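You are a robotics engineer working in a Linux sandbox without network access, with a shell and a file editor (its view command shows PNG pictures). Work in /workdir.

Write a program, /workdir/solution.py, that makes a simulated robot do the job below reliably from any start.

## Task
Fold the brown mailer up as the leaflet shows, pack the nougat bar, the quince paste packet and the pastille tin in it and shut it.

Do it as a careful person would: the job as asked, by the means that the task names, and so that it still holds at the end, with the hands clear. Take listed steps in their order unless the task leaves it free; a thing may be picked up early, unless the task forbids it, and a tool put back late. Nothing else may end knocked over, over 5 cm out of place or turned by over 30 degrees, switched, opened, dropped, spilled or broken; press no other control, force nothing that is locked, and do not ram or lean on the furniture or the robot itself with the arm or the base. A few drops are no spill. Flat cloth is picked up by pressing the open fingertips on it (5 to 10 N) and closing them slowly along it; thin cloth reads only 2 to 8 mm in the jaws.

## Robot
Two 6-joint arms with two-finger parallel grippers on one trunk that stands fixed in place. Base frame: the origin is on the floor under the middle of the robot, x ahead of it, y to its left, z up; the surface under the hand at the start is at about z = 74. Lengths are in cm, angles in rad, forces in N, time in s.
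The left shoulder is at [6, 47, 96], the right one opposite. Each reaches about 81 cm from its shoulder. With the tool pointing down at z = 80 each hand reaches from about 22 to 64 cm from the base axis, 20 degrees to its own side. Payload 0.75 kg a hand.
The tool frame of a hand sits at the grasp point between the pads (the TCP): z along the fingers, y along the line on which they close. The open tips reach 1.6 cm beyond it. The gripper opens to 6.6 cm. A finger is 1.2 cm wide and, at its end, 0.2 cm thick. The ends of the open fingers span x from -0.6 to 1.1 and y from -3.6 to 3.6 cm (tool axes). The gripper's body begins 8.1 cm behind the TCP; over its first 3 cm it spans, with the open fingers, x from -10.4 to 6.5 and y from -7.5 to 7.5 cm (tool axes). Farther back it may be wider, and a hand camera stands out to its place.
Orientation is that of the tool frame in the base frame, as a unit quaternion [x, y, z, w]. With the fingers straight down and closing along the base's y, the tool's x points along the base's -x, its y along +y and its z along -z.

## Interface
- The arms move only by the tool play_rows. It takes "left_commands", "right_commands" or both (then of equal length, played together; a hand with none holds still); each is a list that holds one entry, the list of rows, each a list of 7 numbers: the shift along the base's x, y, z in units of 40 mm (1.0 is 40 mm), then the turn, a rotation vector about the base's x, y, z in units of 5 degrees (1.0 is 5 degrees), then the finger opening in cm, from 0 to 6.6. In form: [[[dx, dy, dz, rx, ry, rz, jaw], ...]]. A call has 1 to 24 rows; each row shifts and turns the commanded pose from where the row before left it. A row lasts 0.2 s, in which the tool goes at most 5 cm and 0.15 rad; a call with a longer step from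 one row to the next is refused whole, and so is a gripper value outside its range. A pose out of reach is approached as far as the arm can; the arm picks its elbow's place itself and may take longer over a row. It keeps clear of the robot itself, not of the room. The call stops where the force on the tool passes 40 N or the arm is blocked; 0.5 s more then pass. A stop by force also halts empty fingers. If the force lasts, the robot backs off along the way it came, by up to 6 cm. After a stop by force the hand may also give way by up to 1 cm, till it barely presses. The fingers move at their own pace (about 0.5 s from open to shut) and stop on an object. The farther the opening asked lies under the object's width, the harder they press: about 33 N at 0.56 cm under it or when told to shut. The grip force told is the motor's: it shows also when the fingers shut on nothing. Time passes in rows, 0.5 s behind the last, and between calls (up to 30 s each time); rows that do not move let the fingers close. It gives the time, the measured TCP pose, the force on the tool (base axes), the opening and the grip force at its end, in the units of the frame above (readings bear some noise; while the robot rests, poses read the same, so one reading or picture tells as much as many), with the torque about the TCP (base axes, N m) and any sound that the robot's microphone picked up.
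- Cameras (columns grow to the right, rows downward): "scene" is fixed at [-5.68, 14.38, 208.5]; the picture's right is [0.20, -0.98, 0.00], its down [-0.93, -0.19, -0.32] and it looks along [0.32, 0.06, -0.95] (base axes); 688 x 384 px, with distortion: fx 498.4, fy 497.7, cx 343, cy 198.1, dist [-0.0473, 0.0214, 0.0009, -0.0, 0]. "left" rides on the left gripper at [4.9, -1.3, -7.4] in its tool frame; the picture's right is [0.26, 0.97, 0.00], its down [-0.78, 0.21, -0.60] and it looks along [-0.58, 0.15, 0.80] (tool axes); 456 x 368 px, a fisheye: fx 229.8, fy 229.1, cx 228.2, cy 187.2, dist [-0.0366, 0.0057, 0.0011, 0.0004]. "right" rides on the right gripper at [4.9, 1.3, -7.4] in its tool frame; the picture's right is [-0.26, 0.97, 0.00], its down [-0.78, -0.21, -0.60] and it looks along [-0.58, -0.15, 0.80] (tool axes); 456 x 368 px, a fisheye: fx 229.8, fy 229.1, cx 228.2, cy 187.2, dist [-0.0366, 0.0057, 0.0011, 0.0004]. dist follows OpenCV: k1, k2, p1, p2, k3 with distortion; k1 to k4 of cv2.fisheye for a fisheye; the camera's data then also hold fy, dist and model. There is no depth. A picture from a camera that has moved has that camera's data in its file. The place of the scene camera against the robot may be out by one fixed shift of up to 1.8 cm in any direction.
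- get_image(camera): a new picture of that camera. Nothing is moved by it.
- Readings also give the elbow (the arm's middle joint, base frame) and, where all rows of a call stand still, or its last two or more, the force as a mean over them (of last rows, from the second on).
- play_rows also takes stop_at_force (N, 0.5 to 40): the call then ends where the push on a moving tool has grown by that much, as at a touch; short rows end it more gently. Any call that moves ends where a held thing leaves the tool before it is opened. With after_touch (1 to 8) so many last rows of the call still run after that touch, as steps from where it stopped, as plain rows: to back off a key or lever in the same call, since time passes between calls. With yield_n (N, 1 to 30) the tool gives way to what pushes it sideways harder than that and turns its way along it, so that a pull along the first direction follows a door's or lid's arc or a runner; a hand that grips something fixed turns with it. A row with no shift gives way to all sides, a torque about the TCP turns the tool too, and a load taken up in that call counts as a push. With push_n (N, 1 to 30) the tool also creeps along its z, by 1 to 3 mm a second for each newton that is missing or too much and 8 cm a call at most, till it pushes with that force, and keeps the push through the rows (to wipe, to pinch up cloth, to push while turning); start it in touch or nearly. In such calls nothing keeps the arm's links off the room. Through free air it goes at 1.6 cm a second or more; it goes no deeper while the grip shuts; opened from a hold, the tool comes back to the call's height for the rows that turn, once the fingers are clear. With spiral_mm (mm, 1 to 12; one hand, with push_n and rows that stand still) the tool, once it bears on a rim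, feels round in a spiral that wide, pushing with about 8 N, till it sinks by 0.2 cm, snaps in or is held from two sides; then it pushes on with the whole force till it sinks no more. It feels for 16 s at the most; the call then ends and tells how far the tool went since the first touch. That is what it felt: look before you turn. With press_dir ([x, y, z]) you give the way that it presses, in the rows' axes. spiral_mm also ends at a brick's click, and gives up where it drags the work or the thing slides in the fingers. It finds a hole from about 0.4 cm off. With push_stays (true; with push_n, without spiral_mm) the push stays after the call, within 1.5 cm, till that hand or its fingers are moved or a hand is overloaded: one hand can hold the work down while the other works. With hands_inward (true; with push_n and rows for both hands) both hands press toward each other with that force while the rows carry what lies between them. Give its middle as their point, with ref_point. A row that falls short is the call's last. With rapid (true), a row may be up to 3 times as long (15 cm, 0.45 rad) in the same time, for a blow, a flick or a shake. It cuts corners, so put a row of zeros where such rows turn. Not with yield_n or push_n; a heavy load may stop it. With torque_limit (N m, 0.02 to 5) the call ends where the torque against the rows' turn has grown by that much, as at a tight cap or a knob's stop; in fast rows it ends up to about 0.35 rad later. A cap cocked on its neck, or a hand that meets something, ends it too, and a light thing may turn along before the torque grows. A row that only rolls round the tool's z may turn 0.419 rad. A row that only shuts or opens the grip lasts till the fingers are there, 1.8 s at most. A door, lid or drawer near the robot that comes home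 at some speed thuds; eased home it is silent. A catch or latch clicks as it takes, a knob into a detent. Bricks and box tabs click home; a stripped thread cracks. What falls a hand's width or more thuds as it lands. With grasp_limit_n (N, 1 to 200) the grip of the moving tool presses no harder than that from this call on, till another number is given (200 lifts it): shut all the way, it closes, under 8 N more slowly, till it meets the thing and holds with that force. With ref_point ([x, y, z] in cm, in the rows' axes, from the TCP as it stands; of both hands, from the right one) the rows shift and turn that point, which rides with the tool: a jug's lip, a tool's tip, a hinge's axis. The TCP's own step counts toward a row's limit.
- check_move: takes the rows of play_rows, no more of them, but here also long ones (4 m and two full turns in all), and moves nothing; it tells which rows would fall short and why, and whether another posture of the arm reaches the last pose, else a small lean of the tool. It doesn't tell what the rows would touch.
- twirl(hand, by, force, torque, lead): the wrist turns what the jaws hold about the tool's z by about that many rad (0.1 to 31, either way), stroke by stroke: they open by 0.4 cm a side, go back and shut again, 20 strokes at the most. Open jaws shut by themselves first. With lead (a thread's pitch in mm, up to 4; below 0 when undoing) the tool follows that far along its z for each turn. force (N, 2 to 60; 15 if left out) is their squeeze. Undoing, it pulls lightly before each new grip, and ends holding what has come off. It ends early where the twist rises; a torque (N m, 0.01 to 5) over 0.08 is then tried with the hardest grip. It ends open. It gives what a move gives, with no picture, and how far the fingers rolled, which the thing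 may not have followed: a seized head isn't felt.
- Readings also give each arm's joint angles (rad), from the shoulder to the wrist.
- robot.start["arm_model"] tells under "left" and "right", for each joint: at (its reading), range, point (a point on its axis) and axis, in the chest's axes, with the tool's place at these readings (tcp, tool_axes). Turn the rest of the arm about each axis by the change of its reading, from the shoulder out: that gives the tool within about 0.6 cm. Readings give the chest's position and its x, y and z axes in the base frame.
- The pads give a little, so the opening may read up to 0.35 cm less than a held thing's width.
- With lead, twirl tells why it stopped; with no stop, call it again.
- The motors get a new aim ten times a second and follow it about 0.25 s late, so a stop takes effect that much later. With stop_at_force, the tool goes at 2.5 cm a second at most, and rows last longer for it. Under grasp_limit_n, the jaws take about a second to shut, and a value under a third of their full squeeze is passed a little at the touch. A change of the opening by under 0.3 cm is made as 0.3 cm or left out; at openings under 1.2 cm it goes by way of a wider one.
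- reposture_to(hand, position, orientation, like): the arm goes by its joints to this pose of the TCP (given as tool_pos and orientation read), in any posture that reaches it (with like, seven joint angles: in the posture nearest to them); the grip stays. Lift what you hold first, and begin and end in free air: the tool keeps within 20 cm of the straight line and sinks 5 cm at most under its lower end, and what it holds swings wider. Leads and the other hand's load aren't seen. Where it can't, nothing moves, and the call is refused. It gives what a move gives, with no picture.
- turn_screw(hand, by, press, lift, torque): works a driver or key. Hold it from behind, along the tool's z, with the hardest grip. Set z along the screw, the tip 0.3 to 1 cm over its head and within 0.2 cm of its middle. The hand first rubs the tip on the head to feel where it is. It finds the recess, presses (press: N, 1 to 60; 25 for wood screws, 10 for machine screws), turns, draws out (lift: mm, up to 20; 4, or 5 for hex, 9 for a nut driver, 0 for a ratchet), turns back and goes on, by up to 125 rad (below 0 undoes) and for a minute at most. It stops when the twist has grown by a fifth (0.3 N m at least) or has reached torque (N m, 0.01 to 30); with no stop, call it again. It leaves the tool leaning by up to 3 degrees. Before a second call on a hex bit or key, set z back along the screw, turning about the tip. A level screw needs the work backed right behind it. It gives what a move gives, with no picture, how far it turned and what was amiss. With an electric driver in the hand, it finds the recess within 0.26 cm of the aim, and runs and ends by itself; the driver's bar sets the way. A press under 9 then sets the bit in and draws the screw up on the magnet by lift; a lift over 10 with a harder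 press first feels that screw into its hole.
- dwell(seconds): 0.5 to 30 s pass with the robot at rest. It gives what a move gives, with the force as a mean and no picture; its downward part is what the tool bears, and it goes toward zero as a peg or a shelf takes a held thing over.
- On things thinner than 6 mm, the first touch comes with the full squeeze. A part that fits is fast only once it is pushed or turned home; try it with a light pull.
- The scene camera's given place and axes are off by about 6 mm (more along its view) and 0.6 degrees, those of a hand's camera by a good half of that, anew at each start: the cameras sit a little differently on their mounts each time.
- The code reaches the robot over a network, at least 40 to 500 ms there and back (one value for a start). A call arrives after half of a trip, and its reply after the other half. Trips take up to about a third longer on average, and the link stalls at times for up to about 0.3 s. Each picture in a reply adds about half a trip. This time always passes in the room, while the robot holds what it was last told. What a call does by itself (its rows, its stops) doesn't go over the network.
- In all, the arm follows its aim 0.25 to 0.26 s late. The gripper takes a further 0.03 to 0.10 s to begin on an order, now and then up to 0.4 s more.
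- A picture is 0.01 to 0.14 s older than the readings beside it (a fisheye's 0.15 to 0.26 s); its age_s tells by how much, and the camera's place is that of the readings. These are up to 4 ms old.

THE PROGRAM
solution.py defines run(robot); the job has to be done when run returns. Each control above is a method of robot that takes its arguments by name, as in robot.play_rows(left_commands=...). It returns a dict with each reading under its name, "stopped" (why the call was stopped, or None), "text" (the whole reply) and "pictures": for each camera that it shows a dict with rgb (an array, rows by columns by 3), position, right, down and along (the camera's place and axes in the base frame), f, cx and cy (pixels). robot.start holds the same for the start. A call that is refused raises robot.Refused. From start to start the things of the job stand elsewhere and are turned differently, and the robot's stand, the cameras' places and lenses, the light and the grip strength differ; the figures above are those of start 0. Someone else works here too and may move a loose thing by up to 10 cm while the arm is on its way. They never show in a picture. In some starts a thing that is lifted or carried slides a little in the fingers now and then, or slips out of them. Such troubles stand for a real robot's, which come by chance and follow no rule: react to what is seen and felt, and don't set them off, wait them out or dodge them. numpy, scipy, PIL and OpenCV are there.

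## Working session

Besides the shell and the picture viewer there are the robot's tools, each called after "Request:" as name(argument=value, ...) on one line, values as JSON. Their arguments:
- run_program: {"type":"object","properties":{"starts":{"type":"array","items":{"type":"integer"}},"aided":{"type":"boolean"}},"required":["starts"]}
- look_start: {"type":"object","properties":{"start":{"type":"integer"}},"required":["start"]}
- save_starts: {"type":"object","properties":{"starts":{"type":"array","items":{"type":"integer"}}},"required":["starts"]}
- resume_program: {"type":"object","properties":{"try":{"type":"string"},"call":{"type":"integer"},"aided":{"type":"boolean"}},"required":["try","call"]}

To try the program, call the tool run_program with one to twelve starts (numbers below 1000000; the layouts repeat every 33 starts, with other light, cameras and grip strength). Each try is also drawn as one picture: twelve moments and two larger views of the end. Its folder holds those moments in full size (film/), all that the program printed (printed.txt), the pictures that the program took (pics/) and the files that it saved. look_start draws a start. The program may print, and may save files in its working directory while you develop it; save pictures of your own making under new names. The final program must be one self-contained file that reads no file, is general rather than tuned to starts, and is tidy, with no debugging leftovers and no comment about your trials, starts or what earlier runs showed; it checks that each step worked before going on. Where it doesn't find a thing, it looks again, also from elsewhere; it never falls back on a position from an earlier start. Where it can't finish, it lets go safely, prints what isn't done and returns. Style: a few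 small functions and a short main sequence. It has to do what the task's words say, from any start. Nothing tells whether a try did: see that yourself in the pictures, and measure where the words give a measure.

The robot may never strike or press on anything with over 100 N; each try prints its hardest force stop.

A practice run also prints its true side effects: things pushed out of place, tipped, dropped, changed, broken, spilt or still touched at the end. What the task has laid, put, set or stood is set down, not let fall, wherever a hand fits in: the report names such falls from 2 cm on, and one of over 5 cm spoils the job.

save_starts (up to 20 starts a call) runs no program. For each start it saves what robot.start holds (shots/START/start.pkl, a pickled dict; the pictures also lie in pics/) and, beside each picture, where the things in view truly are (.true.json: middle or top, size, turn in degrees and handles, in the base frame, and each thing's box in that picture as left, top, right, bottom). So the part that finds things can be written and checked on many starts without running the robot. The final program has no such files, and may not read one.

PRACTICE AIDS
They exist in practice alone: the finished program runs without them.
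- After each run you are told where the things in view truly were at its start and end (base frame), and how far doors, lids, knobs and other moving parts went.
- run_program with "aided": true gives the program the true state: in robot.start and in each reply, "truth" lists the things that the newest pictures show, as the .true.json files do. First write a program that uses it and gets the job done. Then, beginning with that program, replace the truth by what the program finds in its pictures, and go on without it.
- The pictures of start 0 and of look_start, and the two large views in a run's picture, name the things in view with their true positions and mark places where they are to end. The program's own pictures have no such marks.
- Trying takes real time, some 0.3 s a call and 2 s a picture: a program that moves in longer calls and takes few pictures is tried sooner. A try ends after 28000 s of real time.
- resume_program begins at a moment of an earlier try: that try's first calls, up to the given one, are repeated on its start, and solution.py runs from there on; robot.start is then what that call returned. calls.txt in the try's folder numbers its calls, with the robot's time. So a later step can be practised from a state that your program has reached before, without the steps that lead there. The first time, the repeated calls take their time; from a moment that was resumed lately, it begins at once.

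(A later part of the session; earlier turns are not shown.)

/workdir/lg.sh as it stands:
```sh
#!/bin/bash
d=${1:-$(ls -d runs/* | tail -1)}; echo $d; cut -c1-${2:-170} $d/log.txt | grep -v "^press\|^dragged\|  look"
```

Request:
run_program(starts=[6,26,39,59,72,92], aided=true)

```text
start 6: the program ran to its end; ended at 134 s after 74 calls; force stops 0; side effects: treat box is still touched; picture: runs/020_start6/film.png
truly, at the start (base frame, cm): brown mailer middle [34.0, 12.4, 74.1], turned -94.0 degrees; nougat bar middle [26.1, 46.5, 74.8], turned 12.0 degrees; brown mailer inside top [34.4, 12.4, 74.3], turned -94.0 degrees; quince paste packet middle [24.4, -17.4, 74.8], turned -137.0 degrees; pastille tin middle [40.6, 44.3, 74.8], turned 46.0 degrees; brown mailer right outer wall middle [33.2, -0.1, 74.1], turned to -0.0 degrees (shut 90.0, open 0.0); brown mailer right front ear middle [24.5, 1.5, 74.1], turned to -0.0 degrees (shut 90.0, open 0.0); brown mailer right wall top middle [33.0, -3.7, 74.1], turned to 0.0 degrees (shut 90.0, open 0.0); brown mailer right inner wall middle [32.7, -7.2, 74.1], turned to 0.0 degrees (shut 90.0, open 0.0); brown mailer front wall middle [25.1, 13.0, 74.1], turned to 0.0 degrees (shut 90.0, open 0.0); brown mailer right back ear middle [42.0, 0.4, 74.1], turned to 0.0 degrees (shut 90.0, open 0.0); brown mailer back wall middle [42.9, 11.9, 74.1], turned to -0.0 degrees (shut 90.0, open 0.0); brown mailer left inner wall middle [35.3, 32.1, 74.1], turned to 0.0 degrees (shut 90.0, open 0.0); brown mailer right lid wing middle [51.0, 0.7, 74.1], turned to 0.0 degrees (shut 90.0, open 0.0); brown mailer left front ear middle [26.0, 24.5, 74.1], turned to -0.0 degrees (shut 90.0, open 0.0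); brown mailer left outer wall middle [34.8, 25.0, 74.1], turned to -0.0 degrees (shut 90.0, open 0.0)
truly, at the end (base frame, cm): brown mailer middle [44.8, -0.1, 74.1], turned -71.0 degrees; nougat bar middle [26.1, 46.5, 74.8], turned 12.0 degrees; brown mailer inside top [45.1, 0.0, 74.3], turned -71.0 degrees; quince paste packet middle [24.4, -17.4, 74.8], turned -137.0 degrees; pastille tin middle [40.6, 44.3, 74.8], turned 46.0 degrees; brown mailer back wall middle [53.2, 2.8, 74.2], turned to 0.0 degrees (shut 90.0, open 0.0); brown mailer front wall middle [36.4, -3.0, 74.2], turned to 0.0 degrees (shut 90.0, open 0.0); brown mailer right front ear middle [40.2, -13.8, 74.2], turned to 0.0 degrees (shut 90.0, open 0.0); brown mailer left outer wall middle [40.6, 11.8, 74.2], turned to 0.0 degrees (shut 90.0, open 0.0); brown mailer left back ear middle [49.3, 13.6, 74.2], turned to 0.1 degrees (shut 90.0, open 0.0); brown mailer right outer wall middle [48.9, -12.0, 74.2], turned to 0.0 degrees (shut 90.0, open 0.0); brown mailer left wall top middle [39.5, 15.2, 74.2], turned to 0.1 degrees (shut 90.0, open 0.0); brown mailer left front ear middle [32.7, 7.9, 74.2], turned to 0.0 degrees (shut 90.0, open 0.0); brown mailer right back ear middle [56.8, -8.1, 74.2], turned to 0.0 degrees (shut 90.0, open 0.0); brown mailer lid middle [61.4, 5.7, 74.2], turned to -0.0 degrees (shut 90.0, open 0.0); brown mailer right wall top middle [50.1, -15.4, 74.2], turned to 0.1 degrees (shut 90.0, open 0.0)
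truly, parts that move: brown mailer right outer wall turns from 90 (shut) to 0 (open) degrees: -0 at the start, -0 to -0 on the way, 0 at the end; brown mailer right front ear turns from 90 (shut) to 0 (open) degrees: -0 at the start, -0 to -0 on the way, 0 at the end; brown mailer right wall top turns from 90 (shut) to 0 (open) degrees: 0 at the start, 0 to 0.2 on the way, 0.1 at the end; brown mailer right inner wall turns from 90 (shut) to 0 (open) degrees: 0 at the start, 0 to 0 on the way, 0 at the end; brown mailer front wall turns from 90 (shut) to 0 (open) degrees: 0 at the start, 0 to 0.3 on the way, 0 at the end; brown mailer right back ear turns from 90 (shut) to 0 (open) degrees: 0 at the start, 0 to 0 on the way, 0 at the end; brown mailer back wall turns from 90 (shut) to 0 (open) degrees: -0 at the start, -0 to -0 on the way, 0 at the end; brown mailer left inner wall turns from 90 (shut) to 0 (open) degrees: 0 at the start, 0 to 0 on the way, 0 at the end

start 26: the program ran to its end; ended at 153 s after 91 calls; force stops 0; side effects: none; picture: runs/020_start26/film.png
truly, at the start (base frame, cm): brown mailer middle [35.4, 8.8, 74.1], turned -106.0 degrees; nougat bar middle [24.3, 36.8, 74.8], turned -24.0 degrees; brown mailer inside top [35.8, 8.7, 74.3], turned -106.0 degrees; quince paste packet middle [24.2, -23.4, 74.8], turned -14.0 degrees; pastille tin middle [45.0, 44.9, 74.8], turned -174.0 degrees; brown mailer right outer wall middle [31.8, -3.3, 74.1], turned to -0.0 degrees (shut 90.0, open 0.0); brown mailer right back ear middle [40.6, -4.7, 74.1], turned to 0.0 degrees (shut 90.0, open 0.0); brown mailer right wall top middle [30.8, -6.7, 74.1], turned to 0.0 degrees (shut 90.0, open 0.0); brown mailer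 right inner wall middle [29.8, -10.1, 74.1], turned to 0.0 degrees (shut 90.0, open 0.0); brown mailer left inner wall middle [41.0, 27.7, 74.1], turned to 0.0 degrees (shut 90.0, open 0.0); brown mailer right front ear middle [23.7, 0.2, 74.1], turned to -0.0 degrees (shut 90.0, open 0.0); brown mailer back wall middle [43.9, 6.3, 74.1], turned to -0.0 degrees (shut 90.0, open 0.0); brown mailer right lid wing middle [49.3, -6.4, 74.1], turned to 0.0 degrees (shut 90.0, open 0.0); brown mailer left wall top middle [40.0, 24.3, 74.1], turned to 0.0 degrees (shut 90.0, open 0.0); brown mailer left front ear middle [30.2, 22.3, 74.1], turned to -0.0 degrees (shut 90.0, open 0.0); brown mailer left outer wall middle [38.9, 20.9, 74.1], turned to -0.0 degrees (shut 90.0, open 0.0)
truly, at the end (base frame, cm): brown mailer middle [44.3, 0.6, 74.2], turned -71.0 degrees; nougat bar middle [24.3, 36.8, 74.8], turned -24.0 degrees; brown mailer inside top [44.7, 0.7, 74.3], turned -71.0 degrees; quince paste packet middle [24.2, -23.4, 74.8], turned -14.0 degrees; pastille tin middle [45.0, 44.9, 74.8], turned -174.0 degrees; brown mailer back wall middle [52.7, 3.5, 74.2], turned to -0.0 degrees (shut 90.0, open 0.0); brown mailer front wall middle [36.0, -2.3, 74.7], turned to 9.6 degrees (shut 90.0, open 0.0); brown mailer left outer wall middle [40.2, 12.5, 74.2], turned to 0.0 degrees (shut 90.0, open 0.0); brown mailer left back ear middle [48.8, 14.3, 74.2], turned to 0.1 degrees (shut 90.0, open 0.0); brown mailer left front ear middle [32.3, 8.6, 74.7], turned to 0.0 degrees (shut 90.0, open 0.0); brown mailer left wall top middle [39.0, 15.8, 74.2], turned to 0.1 degrees (shut 90.0, open 0.0); brown mailer right outer wall middle [48.4, -11.3, 74.2], turned to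 0.0 degrees (shut 90.0, open 0.0); brown mailer right front ear middle [39.8, -13.2, 74.7], turned to 0.0 degrees (shut 90.0, open 0.0); brown mailer right back ear middle [56.4, -7.4, 74.2], turned to 0.1 degrees (shut 90.0, open 0.0); brown mailer lid middle [61.0, 6.4, 74.2], turned to 0.0 degrees (shut 90.0, open 0.0); brown mailer left inner wall middle [37.8, 19.2, 74.2], turned to 0.0 degrees (shut 90.0, open 0.0)
truly, parts that move: brown mailer right outer wall turns from 90 (shut) to 0 (open) degrees: -0 at the start, -0 to 0.1 on the way, 0 at the end; brown mailer right back ear turns from 90 (shut) to 0 (open) degrees: 0 at the start, 0 to 0.1 on the way, 0.1 at the end; brown mailer right wall top turns from 90 (shut) to 0 (open) degrees: 0 at the start, 0 to 0.1 on the way, 0 at the end; brown mailer right inner wall turns from 90 (shut) to 0 (open) degrees: 0 at the start, 0 to 0 on the way, -0 at the end; brown mailer left inner wall turns from 90 (shut) to 0 (open) degrees: 0 at the start, 0 to 0 on the way, 0 at the end; brown mailer right front ear turns from 90 (shut) to 0 (open) degrees: -0 at the start, -0 to -0 on the way, 0 at the end; brown mailer back wall turns from 90 (shut) to 0 (open) degrees: -0 at the start, -0 to -0 on the way, -0 at the end; brown mailer right lid wing turns from 90 (shut) to 0 (open) degrees: 0 at the start, 0 to 0 on the way, 0 at the end

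start 39: the program ran to its end; ended at 179 s after 96 calls; force stops 0; side effects: none; picture: runs/020_start39/film.png
truly, at the start (base frame, cm): brown mailer middle [34.0, 12.4, 74.1], turned -94.0 degrees; nougat bar middle [26.1, 46.5, 74.8], turned 12.0 degrees; brown mailer inside top [34.4, 12.4, 74.3], turned -94.0 degrees; quince paste packet middle [24.4, -17.4, 74.8], turned -137.0 degrees; pastille tin middle [40.6, 44.3, 74.8], turned 46.0 degrees; brown mailer right front ear middle [24.5, 1.5, 74.1], turned to -0.0 degrees (shut 90.0, open 0.0); brown mailer right outer wall middle [33.2, -0.1, 74.1], turned to -0.0 degrees (shut 90.0, open 0.0); brown mailer right wall top middle [33.0, -3.7, 74.1], turned to 0.0 degrees (shut 90.0, open 0.0); brown mailer front wall middle [25.1, 13.0, 74.1], turned to 0.0 degrees (shut 90.0, open 0.0); brown mailer right inner wall middle [32.7, -7.2, 74.1], turned to 0.0 degrees (shut 90.0, open 0.0); brown mailer right back ear middle [42.0, 0.4, 74.1], turned to 0.0 degrees (shut 90.0, open 0.0); brown mailer back wall middle [42.9, 11.9, 74.1], turned to -0.0 degrees (shut 90.0, open 0.0); brown mailer left inner wall middle [35.3, 32.1, 74.1], turned to 0.0 degrees (shut 90.0, open 0.0); brown mailer left wall top middle [35.0, 28.6, 74.1], turned to 0.0 degrees (shut 90.0, open 0.0); brown mailer left front ear middle [26.0, 24.5, 74.1], turned to -0.0 degrees (shut 90.0, open 0.0); brown mailer left outer wall middle [34.8, 25.0, 74.1], turned to -0.0 degrees (shut 90.0, open 0.0)
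truly, at the end (base frame, cm): brown mailer middle [43.2, 0.7, 74.2], turned -67.0 degrees; nougat bar middle [26.1, 46.5, 74.8], turned 12.0 degrees; brown mailer inside top [43.6, 0.9, 74.3], turned -67.0 degrees; quince paste packet middle [24.4, -17.4, 74.8], turned -137.0 degrees; pastille tin middle [40.6, 44.3, 74.8], turned 46.0 degrees; brown mailer front wall middle [37.7, -1.6, 77.4], turned to 84.6 degrees (shut 90.0, open 0.0); brown mailer back wall middle [51.4, 4.2, 74.2], turned to -0.0 degrees (shut 90.0, open 0.0); brown mailer left front ear middle [33.1, 9.0, 77.2], turned to -2.9 degrees (shut 90.0, open 0.0); brown mailer left outer wall middle [38.3, 12.3, 74.2], turned to 0.0 degrees (shut 90.0, open 0.0); brown mailer right front ear middle [42.1, -12.2, 77.2], turned to -2.9 degrees (shut 90.0, open 0.0); brown mailer left back ear middle [46.8, 14.7, 74.2], turned to 0.1 degrees (shut 90.0, open 0.0); brown mailer right outer wall middle [48.1, -10.9, 74.2], turned to 0.0 degrees (shut 90.0, open 0.0); brown mailer right back ear middle [55.8, -6.4, 74.2], turned to 0.0 degrees (shut 90.0, open 0.0); brown mailer left wall top middle [36.9, 15.6, 74.2], turned to 0.2 degrees (shut 90.0, open 0.0); brown mailer lid middle [59.5, 7.6, 74.2], turned to -0.0 degrees (shut 90.0, open 0.0); brown mailer right wall top middle [49.5, -14.2, 74.2], turned to -0.0 degrees (shut 90.0, open 0.0)
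truly, parts that move: brown mailer right front ear turns from 90 (shut) to 0 (open) degrees: -0 at the start, -15.5 to -0 on the way, -2.9 at the end; brown mailer right outer wall turns from 90 (shut) to 0 (open) degrees: -0 at the start, -0 to -0 on the way, 0 at the end; brown mailer right wall top turns from 90 (shut) to 0 (open) degrees: 0 at the start, 0 to 0.1 on the way, -0 at the end; brown mailer front wall turns from 90 (shut) to 0 (open) degrees: 0 at the start, 0 to 142.3 on the way, 84.6 at the end; brown mailer right inner wall turns from 90 (shut) to 0 (open) degrees: 0 at the start, 0 to 0 on the way, -0 at the end; brown mailer right back ear turns from 90 (shut) to 0 (open) degrees: 0 at the start, 0 to 0 on the way, 0 at the end; brown mailer back wall turns from 90 (shut) to 0 (open) degrees: -0 at the start, -0 to -0 on the way, -0 at the end; brown mailer left inner wall turns from 90 (shut) to 0 (open) degrees: 0 at the start, 0 to 0 on the way, 0 at the end

start 59: the program ran to its end; ended at 128 s after 75 calls; force stops 0; side effects: treat box is still touched; picture: runs/020_start59/film.png
truly, at the start (base frame, cm): brown mailer middle [35.4, 8.8, 74.1], turned -106.0 degrees; nougat bar middle [24.3, 36.8, 74.8], turned -24.0 degrees; brown mailer inside top [35.8, 8.7, 74.3], turned -106.0 degrees; quince paste packet middle [24.2, -23.4, 74.8], turned -14.0 degrees; pastille tin middle [45.0, 44.9, 74.8], turned -174.0 degrees; brown mailer right outer wall middle [31.8, -3.3, 74.1], turned to -0.0 degrees (shut 90.0, open 0.0); brown mailer right front ear middle [23.7, 0.2, 74.1], turned to -0.0 degrees (shut 90.0, open 0.0); brown mailer right wall top middle [30.8, -6.7, 74.1], turned to 0.0 degrees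 (shut 90.0, open 0.0); brown mailer right inner wall middle [29.8, -10.1, 74.1], turned to 0.0 degrees (shut 90.0, open 0.0); brown mailer right back ear middle [40.6, -4.7, 74.1], turned to 0.0 degrees (shut 90.0, open 0.0); brown mailer front wall middle [26.9, 11.3, 74.1], turned to 0.0 degrees (shut 90.0, open 0.0); brown mailer back wall middle [43.9, 6.3, 74.1], turned to -0.0 degrees (shut 90.0, open 0.0); brown mailer left front ear middle [30.2, 22.3, 74.1], turned to -0.0 degrees (shut 90.0, open 0.0); brown mailer left inner wall middle [41.0, 27.7, 74.1], turned to 0.0 degrees (shut 90.0, open 0.0); brown mailer left wall top middle [40.0, 24.3, 74.1], turned to 0.0 degrees (shut 90.0, open 0.0); brown mailer right lid wing middle [49.3, -6.4, 74.1], turned to 0.0 degrees (shut 90.0, open 0.0)
truly, at the end (base frame, cm): brown mailer middle [44.5, -0.4, 74.1], turned -73.0 degrees; nougat bar middle [24.3, 36.8, 74.8], turned -24.0 degrees; brown mailer inside top [44.9, -0.3, 74.3], turned -73.0 degrees; quince paste packet middle [24.2, -23.4, 74.8], turned -14.0 degrees; pastille tin middle [45.0, 44.9, 74.8], turned -174.0 degrees; brown mailer back wall middle [53.0, 2.1, 74.1], turned to 0.0 degrees (shut 90.0, open 0.0); brown mailer right front ear middle [39.3, -13.9, 74.2], turned to 0.0 degrees (shut 90.0, open 0.0); brown mailer front wall middle [36.0, -2.9, 74.2], turned to 0.3 degrees (shut 90.0, open 0.0); brown mailer left outer wall middle [40.9, 11.7, 74.2], turned to 0.1 degrees (shut 90.0, open 0.0); brown mailer left back ear middle [49.6, 13.1, 74.2], turned to 0.1 degrees (shut 90.0, open 0.0); brown mailer right outer wall middle [48.1, -12.5, 74.2], turned to 0.0 degrees (shut 90.0, open 0.0); brown mailer left wall top middle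 [39.9, 15.1, 74.2], turned to 0.1 degrees (shut 90.0, open 0.0); brown mailer left front ear middle [32.8, 8.1, 74.2], turned to 0.0 degrees (shut 90.0, open 0.0); brown mailer right back ear middle [56.1, -8.9, 74.2], turned to 0.0 degrees (shut 90.0, open 0.0); brown mailer right wall top middle [49.1, -15.9, 74.2], turned to 0.1 degrees (shut 90.0, open 0.0); brown mailer lid middle [61.4, 4.6, 74.1], turned to -0.0 degrees (shut 90.0, open 0.0)
truly, parts that move: brown mailer right outer wall turns from 90 (shut) to 0 (open) degrees: -0 at the start, -0 to -0 on the way, 0 at the end; brown mailer right front ear turns from 90 (shut) to 0 (open) degrees: -0 at the start, -0 to -0 on the way, 0 at the end; brown mailer right wall top turns from 90 (shut) to 0 (open) degrees: 0 at the start, 0 to 0.1 on the way, 0.1 at the end; brown mailer right inner wall turns from 90 (shut) to 0 (open) degrees: 0 at the start, 0 to 0 on the way, -0 at the end; brown mailer right back ear turns from 90 (shut) to 0 (open) degrees: 0 at the start, 0 to 0 on the way, 0 at the end; brown mailer front wall turns from 90 (shut) to 0 (open) degrees: 0 at the start, 0 to 0.7 on the way, 0.3 at the end; brown mailer back wall turns from 90 (shut) to 0 (open) degrees: -0 at the start, -0 to -0 on the way, 0 at the end; brown mailer left front ear turns from 90 (shut) to 0 (open) degrees: -0 at the start, -0 to -0 on the way, 0 at the end

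start 72: the program ran to its end; ended at 149 s after 74 calls; force stops 0; side effects: treat box is still touched; picture: runs/020_start72/film.png
truly, at the start (base frame, cm): brown mailer middle [34.0, 12.4, 74.1], turned -94.0 degrees; nougat bar middle [26.1, 46.5, 74.8], turned 12.0 degrees; brown mailer inside top [34.4, 12.4, 74.3], turned -94.0 degrees; quince paste packet middle [24.4, -17.4, 74.8], turned -137.0 degrees; pastille tin middle [40.6, 44.3, 74.8], turned 46.0 degrees; brown mailer right front ear middle [24.5, 1.5, 74.1], turned to -0.0 degrees (shut 90.0, open 0.0); brown mailer right outer wall middle [33.2, -0.1, 74.1], turned to -0.0 degrees (shut 90.0, open 0.0); brown mailer right wall top middle [33.0, -3.7, 74.1], turned to 0.0 degrees (shut 90.0, open 0.0); brown mailer front wall middle [25.1, 13.0, 74.1], turned to 0.0 degrees (shut 90.0, open 0.0); brown mailer right inner wall middle [32.7, -7.2, 74.1], turned to 0.0 degrees (shut 90.0, open 0.0); brown mailer right back ear middle [42.0, 0.4, 74.1], turned to 0.0 degrees (shut 90.0, open 0.0); brown mailer back wall middle [42.9, 11.9, 74.1], turned to -0.0 degrees (shut 90.0, open 0.0); brown mailer left inner wall middle [35.3, 32.1, 74.1], turned to 0.0 degrees (shut 90.0, open 0.0); brown mailer left front ear middle [26.0, 24.5, 74.1], turned to -0.0 degrees (shut 90.0, open 0.0); brown mailer left outer wall middle [34.8, 25.0, 74.1], turned to -0.0 degrees (shut 90.0, open 0.0); brown mailer left wall top middle [35.0, 28.6, 74.1], turned to 0.0 degrees (shut 90.0, open 0.0)
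truly, at the end (base frame, cm): brown mailer middle [43.9, -0.4, 74.1], turned -72.0 degrees; nougat bar middle [26.1, 46.5, 74.8], turned 12.0 degrees; brown mailer inside top [44.2, -0.3, 74.3], turned -72.0 degrees; quince paste packet middle [24.4, -17.4, 74.8], turned -137.0 degrees; pastille tin middle [40.6, 44.3, 74.8], turned 46.0 degrees; brown mailer back wall middle [52.3, 2.4, 74.2], turned to 0.0 degrees (shut 90.0, open 0.0); brown mailer right front ear middle [39.1, -14.0, 74.2], turned to 0.0 degrees (shut 90.0, open 0.0); brown mailer front wall middle [35.4, -3.1, 74.2], turned to 0.1 degrees (shut 90.0, open 0.0); brown mailer left outer wall middle [40.0, 11.6, 74.2], turned to 0.0 degrees (shut 90.0, open 0.0); brown mailer left back ear middle [48.6, 13.3, 74.2], turned to 0.1 degrees (shut 90.0, open 0.0); brown mailer right outer wall middle [47.8, -12.4, 74.2], turned to 0.0 degrees (shut 90.0, open 0.0); brown mailer right back ear middle [55.8, -8.6, 74.2], turned to 0.0 degrees (shut 90.0, open 0.0); brown mailer left front ear middle [32.0, 7.8, 74.2], turned to 0.0 degrees (shut 90.0, open 0.0); brown mailer left wall top middle [38.8, 15.0, 74.2], turned to 0.1 degrees (shut 90.0, open 0.0); brown mailer lid middle [60.6, 5.1, 74.2], turned to -0.0 degrees (shut 90.0, open 0.0); brown mailer right wall top middle [48.9, -15.8, 74.2], turned to 0.0 degrees (shut 90.0, open 0.0)
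truly, parts that move: brown mailer right front ear turns from 90 (shut) to 0 (open) degrees: -0 at the start, -0 to -0 on the way, 0 at the end; brown mailer right outer wall turns from 90 (shut) to 0 (open) degrees: -0 at the start, -0 to -0 on the way, 0 at the end; brown mailer right wall top turns from 90 (shut) to 0 (open) degrees: 0 at the start, -0.1 to 0.1 on the way, 0 at the end; brown mailer front wall turns from 90 (shut) to 0 (open) degrees: 0 at the start, 0 to 1 on the way, 0.1 at the end; brown mailer right inner wall turns from 90 (shut) to 0 (open) degrees: 0 at the start, 0 to 0.1 on the way, 0.1 at the end; brown mailer right back ear turns from 90 (shut) to 0 (open) degrees: 0 at the start, 0 to 0 on the way, 0 at the end; brown mailer back wall turns from 90 (shut) to 0 (open) degrees: -0 at the start, -0 to -0 on the way, 0 at the end; brown mailer left inner wall turns from 90 (shut) to 0 (open) degrees: 0 at the start, 0 to 0 on the way, 0 at the end

start 92: the program ran to its end; ended at 128 s after 75 calls; force stops 0; side effects: treat box is still touched; picture: runs/020_start92/film.png
truly, at the start (base frame, cm): brown mailer middle [35.4, 8.8, 74.1], turned -106.0 degrees; nougat bar middle [24.3, 36.8, 74.8], turned -24.0 degrees; brown mailer inside top [35.8, 8.7, 74.3], turned -106.0 degrees; quince paste packet middle [24.2, -23.4, 74.8], turned -14.0 degrees; pastille tin middle [45.0, 44.9, 74.8], turned -174.0 degrees; brown mailer right outer wall middle [31.8, -3.3, 74.1], turned to -0.0 degrees (shut 90.0, open 0.0); brown mailer right wall top middle [30.8, -6.7, 74.1], turned to 0.0 degrees (shut 90.0, open 0.0); brown mailer right front ear middle [23.7, 0.2, 74.1], turned to -0.0 degrees (shut 90.0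, open 0.0); brown mailer right inner wall middle [29.8, -10.1, 74.1], turned to 0.0 degrees (shut 90.0, open 0.0); brown mailer left inner wall middle [41.0, 27.7, 74.1], turned to 0.0 degrees (shut 90.0, open 0.0); brown mailer right back ear middle [40.6, -4.7, 74.1], turned to 0.0 degrees (shut 90.0, open 0.0); brown mailer left wall top middle [40.0, 24.3, 74.1], turned to 0.0 degrees (shut 90.0, open 0.0); brown mailer left front ear middle [30.2, 22.3, 74.1], turned to -0.0 degrees (shut 90.0, open 0.0); brown mailer front wall middle [26.9, 11.3, 74.1], turned to 0.0 degrees (shut 90.0, open 0.0); brown mailer left outer wall middle [38.9, 20.9, 74.1], turned to -0.0 degrees (shut 90.0, open 0.0); brown mailer back wall middle [43.9, 6.3, 74.1], turned to -0.0 degrees (shut 90.0, open 0.0)
truly, at the end (base frame, cm): brown mailer middle [44.2, -0.2, 74.1], turned -74.0 degrees; nougat bar middle [24.3, 36.8, 74.8], turned -24.0 degrees; brown mailer inside top [44.6, -0.1, 74.3], turned -74.0 degrees; quince paste packet middle [24.2, -23.4, 74.8], turned -14.0 degrees; pastille tin middle [45.0, 44.9, 74.8], turned -174.0 degrees; brown mailer back wall middle [52.7, 2.2, 74.2], turned to 0.0 degrees (shut 90.0, open 0.0); brown mailer front wall middle [35.6, -2.6, 74.2], turned to 0.6 degrees (shut 90.0, open 0.0); brown mailer right front ear middle [38.9, -13.6, 74.2], turned to 0.0 degrees (shut 90.0, open 0.0); brown mailer left outer wall middle [40.7, 11.9, 74.2], turned to 0.1 degrees (shut 90.0, open 0.0); brown mailer left back ear middle [49.5, 13.3, 74.2], turned to 0.1 degrees (shut 90.0, open 0.0); brown mailer right outer wall middle [47.6, -12.3, 74.2], turned to 0.0 degrees (shut 90.0, open 0.0); brown mailer right back ear middle [55.7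, -8.9, 74.2], turned to 0.0 degrees (shut 90.0, open 0.0); brown mailer left wall top middle [39.8, 15.4, 74.2], turned to 0.1 degrees (shut 90.0, open 0.0); brown mailer lid middle [61.2, 4.6, 74.2], turned to -0.0 degrees (shut 90.0, open 0.0); brown mailer left front ear middle [32.6, 8.5, 74.2], turned to 0.0 degrees (shut 90.0, open 0.0); brown mailer right wall top middle [48.6, -15.8, 74.2], turned to 0.1 degrees (shut 90.0, open 0.0)
truly, parts that move: brown mailer right outer wall turns from 90 (shut) to 0 (open) degrees: -0 at the start, -0 to -0 on the way, 0 at the end; brown mailer right wall top turns from 90 (shut) to 0 (open) degrees: 0 at the start, 0 to 0.1 on the way, 0.1 at the end; brown mailer right front ear turns from 90 (shut) to 0 (open) degrees: -0 at the start, -0 to -0 on the way, 0 at the end; brown mailer right inner wall turns from 90 (shut) to 0 (open) degrees: 0 at the start, 0 to 0 on the way, 0 at the end; brown mailer left inner wall turns from 90 (shut) to 0 (open) degrees: 0 at the start, 0 to 0 on the way, 0 at the end; brown mailer right back ear turns from 90 (shut) to 0 (open) degrees: 0 at the start, 0 to 0 on the way, 0 at the end; brown mailer left wall top turns from 90 (shut) to 0 (open) degrees: 0 at the start, 0 to 0.1 on the way, 0.1 at the end; brown mailer left front ear turns from 90 (shut) to 0 (open) degrees: -0 at the start, -0 to -0 on the way, 0 at the end
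```

```bash
cd /workdir; for d in runs/020*; do ./lg.sh $d 120 | grep -v "^==\|^calib\|^hold\|^off"; done
```

```text
runs/020_start26
down (23, 3, -0.1, 0.6) r [ 5.5 -9.5  1.4] e [0.  0.1 0. ] F [  9. -10.  13.] box[-0.1 -0.   0.3] 
in r [ 5.4 -9.3  1.4] e [-0.1 -0.4  0.1] F [ 12. -19.  17.] box[-0.1 -0.   0.3] 
rise r [ 5.6 -5.   5.1] e [ 0.1  0.  -1.6] F [ 3. -5. -3.] box[-0.1 -0.   0.3] 
down (4, 5, -0.1, 0.75) r [ 5.7 -8.8  0.6] e [0.2 0.5 0. ] F [ 7. -4.  6.] box[0.  0.1 0. ] 
in r [ 5.6 -8.8  0.5] e [ 0.1 -0.2  0. ] F [ 13. -17.  13.] box[0.  0.1 0. ] 
rise r [ 5.2 -1.7  5.4] e [-0.3  0.  -0.6] F [  8. -13.   2.] box[-0.1  0.1  0. ] 
down (12, 3, -0.1, 0.6) r [ 5.6 -9.3  0.8] e [0.1 0.1 0. ] F [ 5. -7. 10.] box[0. 0. 0.] 
in r [ 5.5 -9.2  0.7] e [ 0.  -0.4  0.1] F [ 11. -18.  15.] box[0. 0. 0.] 
rise r [ 5.4 -4.3  5.5] e [-0.1  0.  -0.7] F [  9. -10.   2.] box[-0.1  0.1  0. ] 
down (23, 0, -0.1, 1.2) r [ 5.5 -9.7  1.4] e [-0.  -0.1  0. ] F [ 4. -6. 12.] box[0. 0. 0.] 
in r [ 5.3 -9.3  1.4] e [-0.2 -0.9  0.1] F [ 12. -20.  19.] box[0. 0. 0.] 
rise r [ 6.  -7.2  4.2] e [ 0.5 -0.  -2.6] F [ 0. -0. -6.] box[-0.2  0.1 -1. ] 
down (23, 6.5, -0.3, 0.75) r [ 5.6 -9.6  1.4] e [ 0.1 -0.1  0. ] F [  9. -11.  10.] box[0. 0. 0.] 
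in r [ 5.4 -9.3  1.4] e [-0.1 -0.5  0.3] F [ 11. -18.  17.] box[0. 0. 0.] 
rise r [ 6.  -6.5  4.1] e [ 0.5 -0.  -2.5] F [  9. -15.  -2.] box[-1.4 -0.4 -5. ] F=27
front 128 r [ 8.7 -0.2  3. ] e [ 3.1  1.  -1.6] F [  5. -11.   2.] box[-0.5 -0.2 -0.5] F=10
front 58 r [ 6.  -5.3  4.7] e [ 0.5  1.  -0.9] F [-5. 11. -6.] box[-0.5 -0.2 -0.5] F=10
front 128 r [ 8.8 -0.4  3. ] e [ 3.1  0.9 -1.6] F [  4. -12.   2.] box[-0.5 -0.2 -0.5] F=10
dwelt r [ 8.8 -0.2  2.9] e [ 3.2  1.  -1.7] F [ 2. -4.  2.] box[-0.5 -0.2 -0.5] F=10
front 58 r [ 6.1 -5.4  4.6] e [ 0.6  0.9 -1. ] F [-5. 12. -6.] box[-0.5 -0.2 -0.5] F=10
out r [ 6.5 -3.6 14.7] e [-0.1  1.6  0.2] F [-2.  2. -7.] box[-0.1 -0.2  0.6] F=10
time 152.2
runs/020_start39
down (23, 3, -0.1, 0.6) r [ 5.5 -9.4  1.5] e [-0.   0.1  0. ] F [ 9. -9.  8.] box[-0.1 -0.2 -0.5] 
in r [ 5.3 -9.   1.5] e [-0.2 -0.1  0.1] F [ 13. -16.  12.] box[-0.1 -0.2 -0.5] 
rise r [ 5.5 -4.7  5.2] e [-0.   0.  -1.6] F [ 6. -6. -4.] box[-0.2 -0.1 -0.5] 
down (4, 5, -0.1, 0.75) r [ 6.  -9.   0.6] e [0.5 0.3 0. ] F [ 11. -11.   6.] box[0. 0. 0.] 
in r [ 5.4 -8.4  0.6] e [-0.1  0.1  0.1] F [  9. -12.   3.] box[0. 0. 0.] 
rise r [ 5.2 -0.2  5.7] e [-0.3  0.  -0.2] F [ 12. -18.   1.] box[0. 0. 0.] 
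down (12, 3, -0.1, 0.6) r [ 5.4 -9.2  0.8] e [-0.1  0.1  0. ] F [ 2. -4. 10.] box[0. 0. 0.] 
in r [ 5.4 -9.2  0.8] e [-0.1 -0.4  0.1] F [ 12. -16.  16.] box[0. 0. 0.] 
rise r [ 5.5 -4.4  5.3] e [ 0.   0.  -0.9] F [  9. -12.   1.] box[0. 0. 0.] 
down (23, 0, -0.1, 1.2) r [ 5.4 -9.9  1.4] e [-0.1 -0.4  0. ] F [ 0. -5. 11.] box[0. 0. 0.] 
in r [ 5.3 -9.3  1.4] e [-0.2 -0.9  0.1] F [ 10. -23.  19.] box[0. 0. 0.] 
rise r [ 6.2 -7.2  4.2] e [ 0.7 -0.  -2.6] F [ 2. -2. -7.] box[-0.1  0.1 -1. ] 
down (23, 6.5, -0.3, 0.75) r [ 5.6 -9.8  1.4] e [ 0.1 -0.2  0. ] F [  7. -10.   9.] box[0. 0. 0.] 
in r [ 5.4 -9.3  1.4] e [-0.1 -0.5  0.3] F [  8. -15.  16.] box[0. 0. 0.] 
rise r [ 5.6 -2.7  6.3] e [ 0.1  0.  -0.4] F [  8. -11.   2.] box[-0.1  0.   0. ] 
down (23, 5, -0.1, 0.75) r [ 5.6 -9.6  1.4] e [ 0.1 -0.1  0. ] F [ 9. -9.  4.] box[0. 0. 0.] 
in r [ 5.6 -9.2  1.4] e [ 0.1 -0.4  0.1] F [  8. -15.  11.] box[0. 0. 0.] 
rise r [ 6.1 -6.3  4.4] e [ 0.6  0.  -2.5] F [  6. -13.  -5.] box[-1.3 -0.4 -5. ] F=32
front 128 r [ 8.8 -1.2  3. ] e [ 3.1  0.1 -1.6] F [  3. -23.  12.] box[-0.4 -0.1 -1.9] Rfe=-10 F=140 Lfe=-10
front 58 r [ 6.7 -5.4  4.3] e [ 1.2  0.9 -1.3] F [-7. 11. -6.] box[-0.4 -0.1 -1.9] F=74
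front 128 r [ 8.9 -1.1  3.1] e [ 3.3  0.1 -1.5] F [  3. -22.  12.] box[-0.4 -0.1 -1.9] Rfe=-11 F=140 Lfe=-11
dwelt r [ 9.  -0.9  3. ] e [ 3.3  0.4 -1.6] F [ -2. -12.  10.] box[-0.5 -0.1 -2.9] Rfe=-16 F=142 Lfe=-16
front 58 r [ 6.6 -5.4  4.4] e [ 1.1  0.9 -1.2] F [-6. 10. -7.] box[-0.5 -0.1 -2.9] Rfe=-3 F=85 Lfe=-3
out r [ 6.  -3.5 15. ] e [-0.   2.1  0.4] F [ 1.  0. -6.] box[-0.1 -0.1 -0.5] Rfe=-3 F=85 Lfe=-3
time 177.2
runs/020_start59
down (23, 6.5, -0.3, 0.75) r [ 5.5 -9.4  1.5] e [0.  0.2 0. ] F [ 7. -8.  9.] box[-0.1  0.1 -0.4] 
in r [ 5.1 -8.9  1.5] e [-0.4 -0.1  0.3] F [ 12. -16.  16.] box[-0.3  0.1 -0.4] 
rise r [ 5.4 -2.9  6.3] e [-0.1 -0.  -0.4] F [ 8. -9.  1.] box[-0.4  0.2 -0.4] 
down (23, 5, -0.1, 0.75) r [ 5.4 -9.5  1.5] e [-0.1  0.   0. ] F [-3. -1. 10.] box[0. 0. 0.] 
in r [ 5.3 -9.1  1.5] e [-0.2 -0.3  0.1] F [  9. -16.  10.] box[0. 0. 0.] 
rise r [ 5.5 -3.2  6.6] e [ 0.   0.  -0.3] F [ 9. -9.  2.] box[-0.1  0.  -1. ] 
down (12, 5, -0.1, 0.75) r [ 5.5 -9.2  0.9] e [0.  0.2 0. ] F [  8. -10.  10.] box[0. 0. 0.] 
in r [ 5.4 -9.   0.8] e [-0.1 -0.4  0.1] F [ 13. -19.  16.] box[0. 0. 0.] 
rise r [ 5.3 -3.4  5.6] e [-0.2  0.  -0.6] F [  8. -11.   1.] box[-0.3  0.1 -1. ] 
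down (23, 3, -0.1, 0.6) r [ 5.4 -9.4  1.5] e [-0.1  0.1  0. ] F [ 0. -3. 12.] box[0. 0. 0.] 
in r [ 5.2 -9.2  1.5] e [-0.3 -0.2  0.1] F [ 13. -21.  18.] box[0. 0. 0.] 
rise r [ 5.3 -5.2  5.3] e [-0.2  0.  -1.6] F [ 3. -4. -3.] box[-0.2  0.  -1. ] 
down (4, 5, -0.1, 0.75) r [ 5.8 -8.9  0.7] e [0.3 0.4 0. ] F [ 7. -9.  2.] box[0. 0. 0.] 
in r [ 5.4 -8.4  0.7] e [-0.1  0.2  0.1] F [  7. -11.   6.] box[0. 0. 0.] 
rise r [ 5.2 -0.4  5.8] e [-0.3 -0.  -0.3] F [  8. -15.   1.] box[0. 0. 0.] 
down (12, 3, -0.1, 0.6) r [ 5.8 -9.6  0.8] e [ 0.3 -0.3  0. ] F [  8. -11.   9.] box[0. 0. 0.] 
in r [ 5.6 -9.4  0.8] e [ 0.1 -0.6  0. ] F [  9. -18.  16.] box[0. 0. 0.] 
rise r [ 5.6 -4.4  5.6] e [ 0.1 -0.  -0.6] F [  8. -11.   2.] box[0. 0. 0.] 
FAILED scoop
time 128.0
runs/020_start6
down (23, 6.5, -0.3, 0.75) r [ 5.4 -9.4  1.5] e [-0.1  0.1  0. ] F [ 3. -7. 10.] box[-0.3 -0.  -0.3] 
in r [ 5.3 -9.4  1.5] e [-0.2 -0.6  0.3] F [ 16. -26.  22.] box[-0.3 -0.  -0.3] 
rise r [ 5.5 -2.6  6.1] e [-0.  -0.  -0.6] F [  9. -12.   1.] box[-0.4 -0.  -0.3] 
down (23, 5, -0.1, 0.75) r [ 5.5 -9.6  1.5] e [ 0. -0.  0.] F [  9. -11.   8.] box[0. 0. 0.] 
in r [ 5.3 -9.2  1.5] e [-0.2 -0.4  0.1] F [ 12. -19.  13.] box[0. 0. 0.] 
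rise r [ 5.4 -3.2  6.5] e [-0.1 -0.  -0.4] F [  9. -12.   2.] box[-0.1  0.1  0. ] 
down (12, 5, -0.1, 0.75) r [ 5.6 -9.1  0.8] e [0.1 0.3 0. ] F [ 11. -13.   8.] box[0. 0. 0.] 
in r [ 5.5 -9.   0.8] e [-0.  -0.3  0.1] F [ 17. -24.  17.] box[0. 0. 0.] 
rise r [ 5.1 -3.9  5.9] e [-0.4  0.  -0.4] F [ 10. -13.   2.] box[-0.8 -0.3 -2. ] 
down (23, 3, -0.1, 0.6) r [ 5.6 -9.7  1.5] e [ 0.1 -0.1  0. ] F [ 3. -7. 12.] box[0. 0. 0.] 
in r [ 5.5 -9.6  1.5] e [ 0.  -0.7  0.1] F [ 10. -21.  16.] box[0. 0. 0.] 
rise r [ 5.9 -5.1  5.7] e [ 0.4  0.  -1.1] F [  6. -10.  -1.] box[0. 0. 0.] 
down (4, 5, -0.1, 0.75) r [ 6.  -9.   0.4] e [0.5 0.3 0. ] F [ 7. -8.  3.] box[0. 0. 0.] 
in r [ 5.7 -8.9  0.4] e [ 0.2 -0.4  0. ] F [ 12. -22.   7.] box[0. 0. 0.] 
rise r [ 5.4 -3.8  5.8] e [-0.1 -0.   0. ] F [  9. -16.   1.] box[-0.4  0.  -1. ] 
down (12, 3, -0.1, 0.6) r [ 5.7 -9.6  0.8] e [ 0.2 -0.2  0. ] F [  7. -12.  10.] box[0. 0. 0.] 
in r [ 5.7 -9.6  0.8] e [ 0.2 -0.8  0.1] F [ 11. -20.  17.] box[0. 0. 0.] 
rise r [ 5.5 -4.7  5.4] e [ 0.   0.  -0.8] F [  9. -14.   1.] box[0. 0. 0.] 
FAILED scoop
time 133.6
runs/020_start72
down (23, 6.5, -0.3, 0.75) r [ 5.5 -9.4  1.5] e [0.  0.1 0. ] F [ 7. -8.  8.] box[-0.1 -0.2 -0.8] 
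in r [ 5.3 -9.   1.5] e [-0.2 -0.2  0.3] F [ 11. -17.  15.] box[-0.2 -0.2 -0.8] 
rise r [ 5.4 -2.5  6.2] e [-0.1 -0.  -0.5] F [  9. -11.   1.] box[-0.3 -0.1 -0.8] 
down (23, 5, -0.1, 0.75) r [ 5.5 -9.5  1.5] e [-0.   0.1  0. ] F [  9. -12.   9.] box[0. 0. 0.] 
in r [ 5.3 -9.2  1.5] e [-0.2 -0.3  0.1] F [ 12. -20.  14.] box[0. 0. 0.] 
rise r [ 5.4 -3.4  6.4] e [-0.1  0.  -0.5] F [  8. -11.   2.] box[-0.3  0.  -2. ] 
down (12, 5, -0.1, 0.75) r [ 5.7 -9.1  1.1] e [0.2 0.3 0. ] F [ 9. -8.  4.] box[0. 0. 0.] 
in r [ 5.6 -9.   1. ] e [ 0.1 -0.4  0. ] F [ 12. -22.  15.] box[-0.1  0.   0. ] 
rise r [ 5.4 -3.3  6. ] e [-0.1  0.  -0.5] F [  9. -13.   1.] box[-0.4  0.   0. ] 
down (23, 3, -0.1, 0.6) r [ 5.5 -9.7  1.5] e [-0.  -0.2  0. ] F [-0. -2. 10.] box[0. 0. 0.] 
in r [ 5.4 -9.7  1.4] e [-0.1 -0.7  0.1] F [ 11. -19.  17.] box[0. 0. 0.] 
rise r [ 5.6 -4.8  5.9] e [ 0.1 -0.  -1. ] F [  8. -10.   0.] box[0. 0. 0.] 
down (4, 5, -0.1, 0.75) r [ 6.  -9.   0.5] e [0.5 0.3 0. ] F [  7. -12.   2.] box[0. 0. 0.] 
in r [ 5.6 -9.   0.4] e [ 0.1 -0.4 -0.1] F [ 10. -20.   6.] box[0. 0. 0.] 
rise r [ 5.3 -2.8  5.9] e [-0.2  0.  -0. ] F [ 10. -16.   0.] box[-0.2  0.  -1. ] 
down (12, 3, -0.1, 0.6) r [ 5.5 -9.4  0.9] e [-0. -0.  0.] F [-0. -2. 11.] box[0. 0. 0.] 
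in r [ 5.5 -9.4  0.8] e [-0.  -0.6  0.1] F [  9. -17.  17.] box[0. 0. 0.] 
rise r [ 5.6 -4.6  5.2] e [ 0.1  0.  -1.1] F [  8. -13.   0.] box[0. 0. 0.] 
FAILED scoop
time 148.5
runs/020_start92
down (23, 5, -0.1, 0.75) r [ 5.4 -9.4  1.5] e [-0.1  0.1  0. ] F [ 5. -7. 11.] box[-0.  -0.   0.9] 
in r [ 5.2 -9.2  1.5] e [-0.3 -0.4  0.1] F [ 10. -15.  13.] box[-0.  -0.  -0.1] 
rise r [ 5.4 -3.5  6.3] e [-0.1  0.  -0.6] F [ 7. -9.  2.] box[-0.2  0.1 -0.1] 
down (12, 5, -0.1, 0.75) r [ 5.4 -9.1  0.9] e [-0.1  0.3  0. ] F [ 3. -4. 10.] box[0. 0. 0.] 
in r [ 5.4 -9.   0.8] e [-0.1 -0.4  0.1] F [ 14. -19.  16.] box[0. 0. 0.] 
rise r [ 5.3 -3.5  5.8] e [-0.2 -0.  -0.5] F [  7. -11.   1.] box[-0.4  0.  -1. ] 
down (23, 3, -0.1, 0.6) r [ 5.6 -9.6  1.4] e [ 0.1 -0.1  0. ] F [ 4. -7. 11.] box[0. 0. 0.] 
in r [ 5.5 -9.6  1.4] e [ 0.  -0.6  0.1] F [ 14. -19.  18.] box[0. 0. 0.] 
rise r [ 5.6 -5.2  5.5] e [ 0.1  0.  -1.4] F [ 5. -6. -2.] box[0. 0. 0.] 
down (4, 5, -0.1, 0.75) r [ 5.8 -8.9  0.6] e [0.3 0.4 0. ] F [ 7. -8.  3.] box[0. 0. 0.] 
in r [ 5.6 -8.6  0.6] e [ 0.1 -0.   0.1] F [  6. -10.   6.] box[0. 0. 0.] 
rise r [ 5.3 -0.8  5.7] e [-0.2  0.  -0.3] F [  9. -14.   1.] box[0. 0. 0.] 
down (12, 3, -0.1, 0.6) r [ 5.6 -9.5  0.8] e [ 0.1 -0.1  0. ] F [ 7. -9.  9.] box[-0.1  0.   0. ] 
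in r [ 5.6 -9.4  0.7] e [ 0.1 -0.6  0. ] F [ 10. -19.  17.] box[-0.1  0.   0. ] 
rise r [ 5.4 -4.1  5.4] e [-0.1  0.  -0.8] F [  8. -10.   1.] box[-0.1  0.   0. ] 
down (23, 0, -0.1, 1.2) r [ 5.5 -9.8  1.4] e [ 0.  -0.3  0. ] F [ 2. -5. 11.] box[0.  0.1 0. ] 
in r [ 5.4 -9.6  1.4] e [-0.1 -1.3  0.1] F [ 13. -25.  23.] box[0.  0.1 0. ] 
rise r [ 6.1 -7.1  4.2] e [ 0.6  0.1 -2.7] F [-1. -1. -8.] box[-0.1  0.1 -1. ] 
FAILED scoop
time 128.2
```

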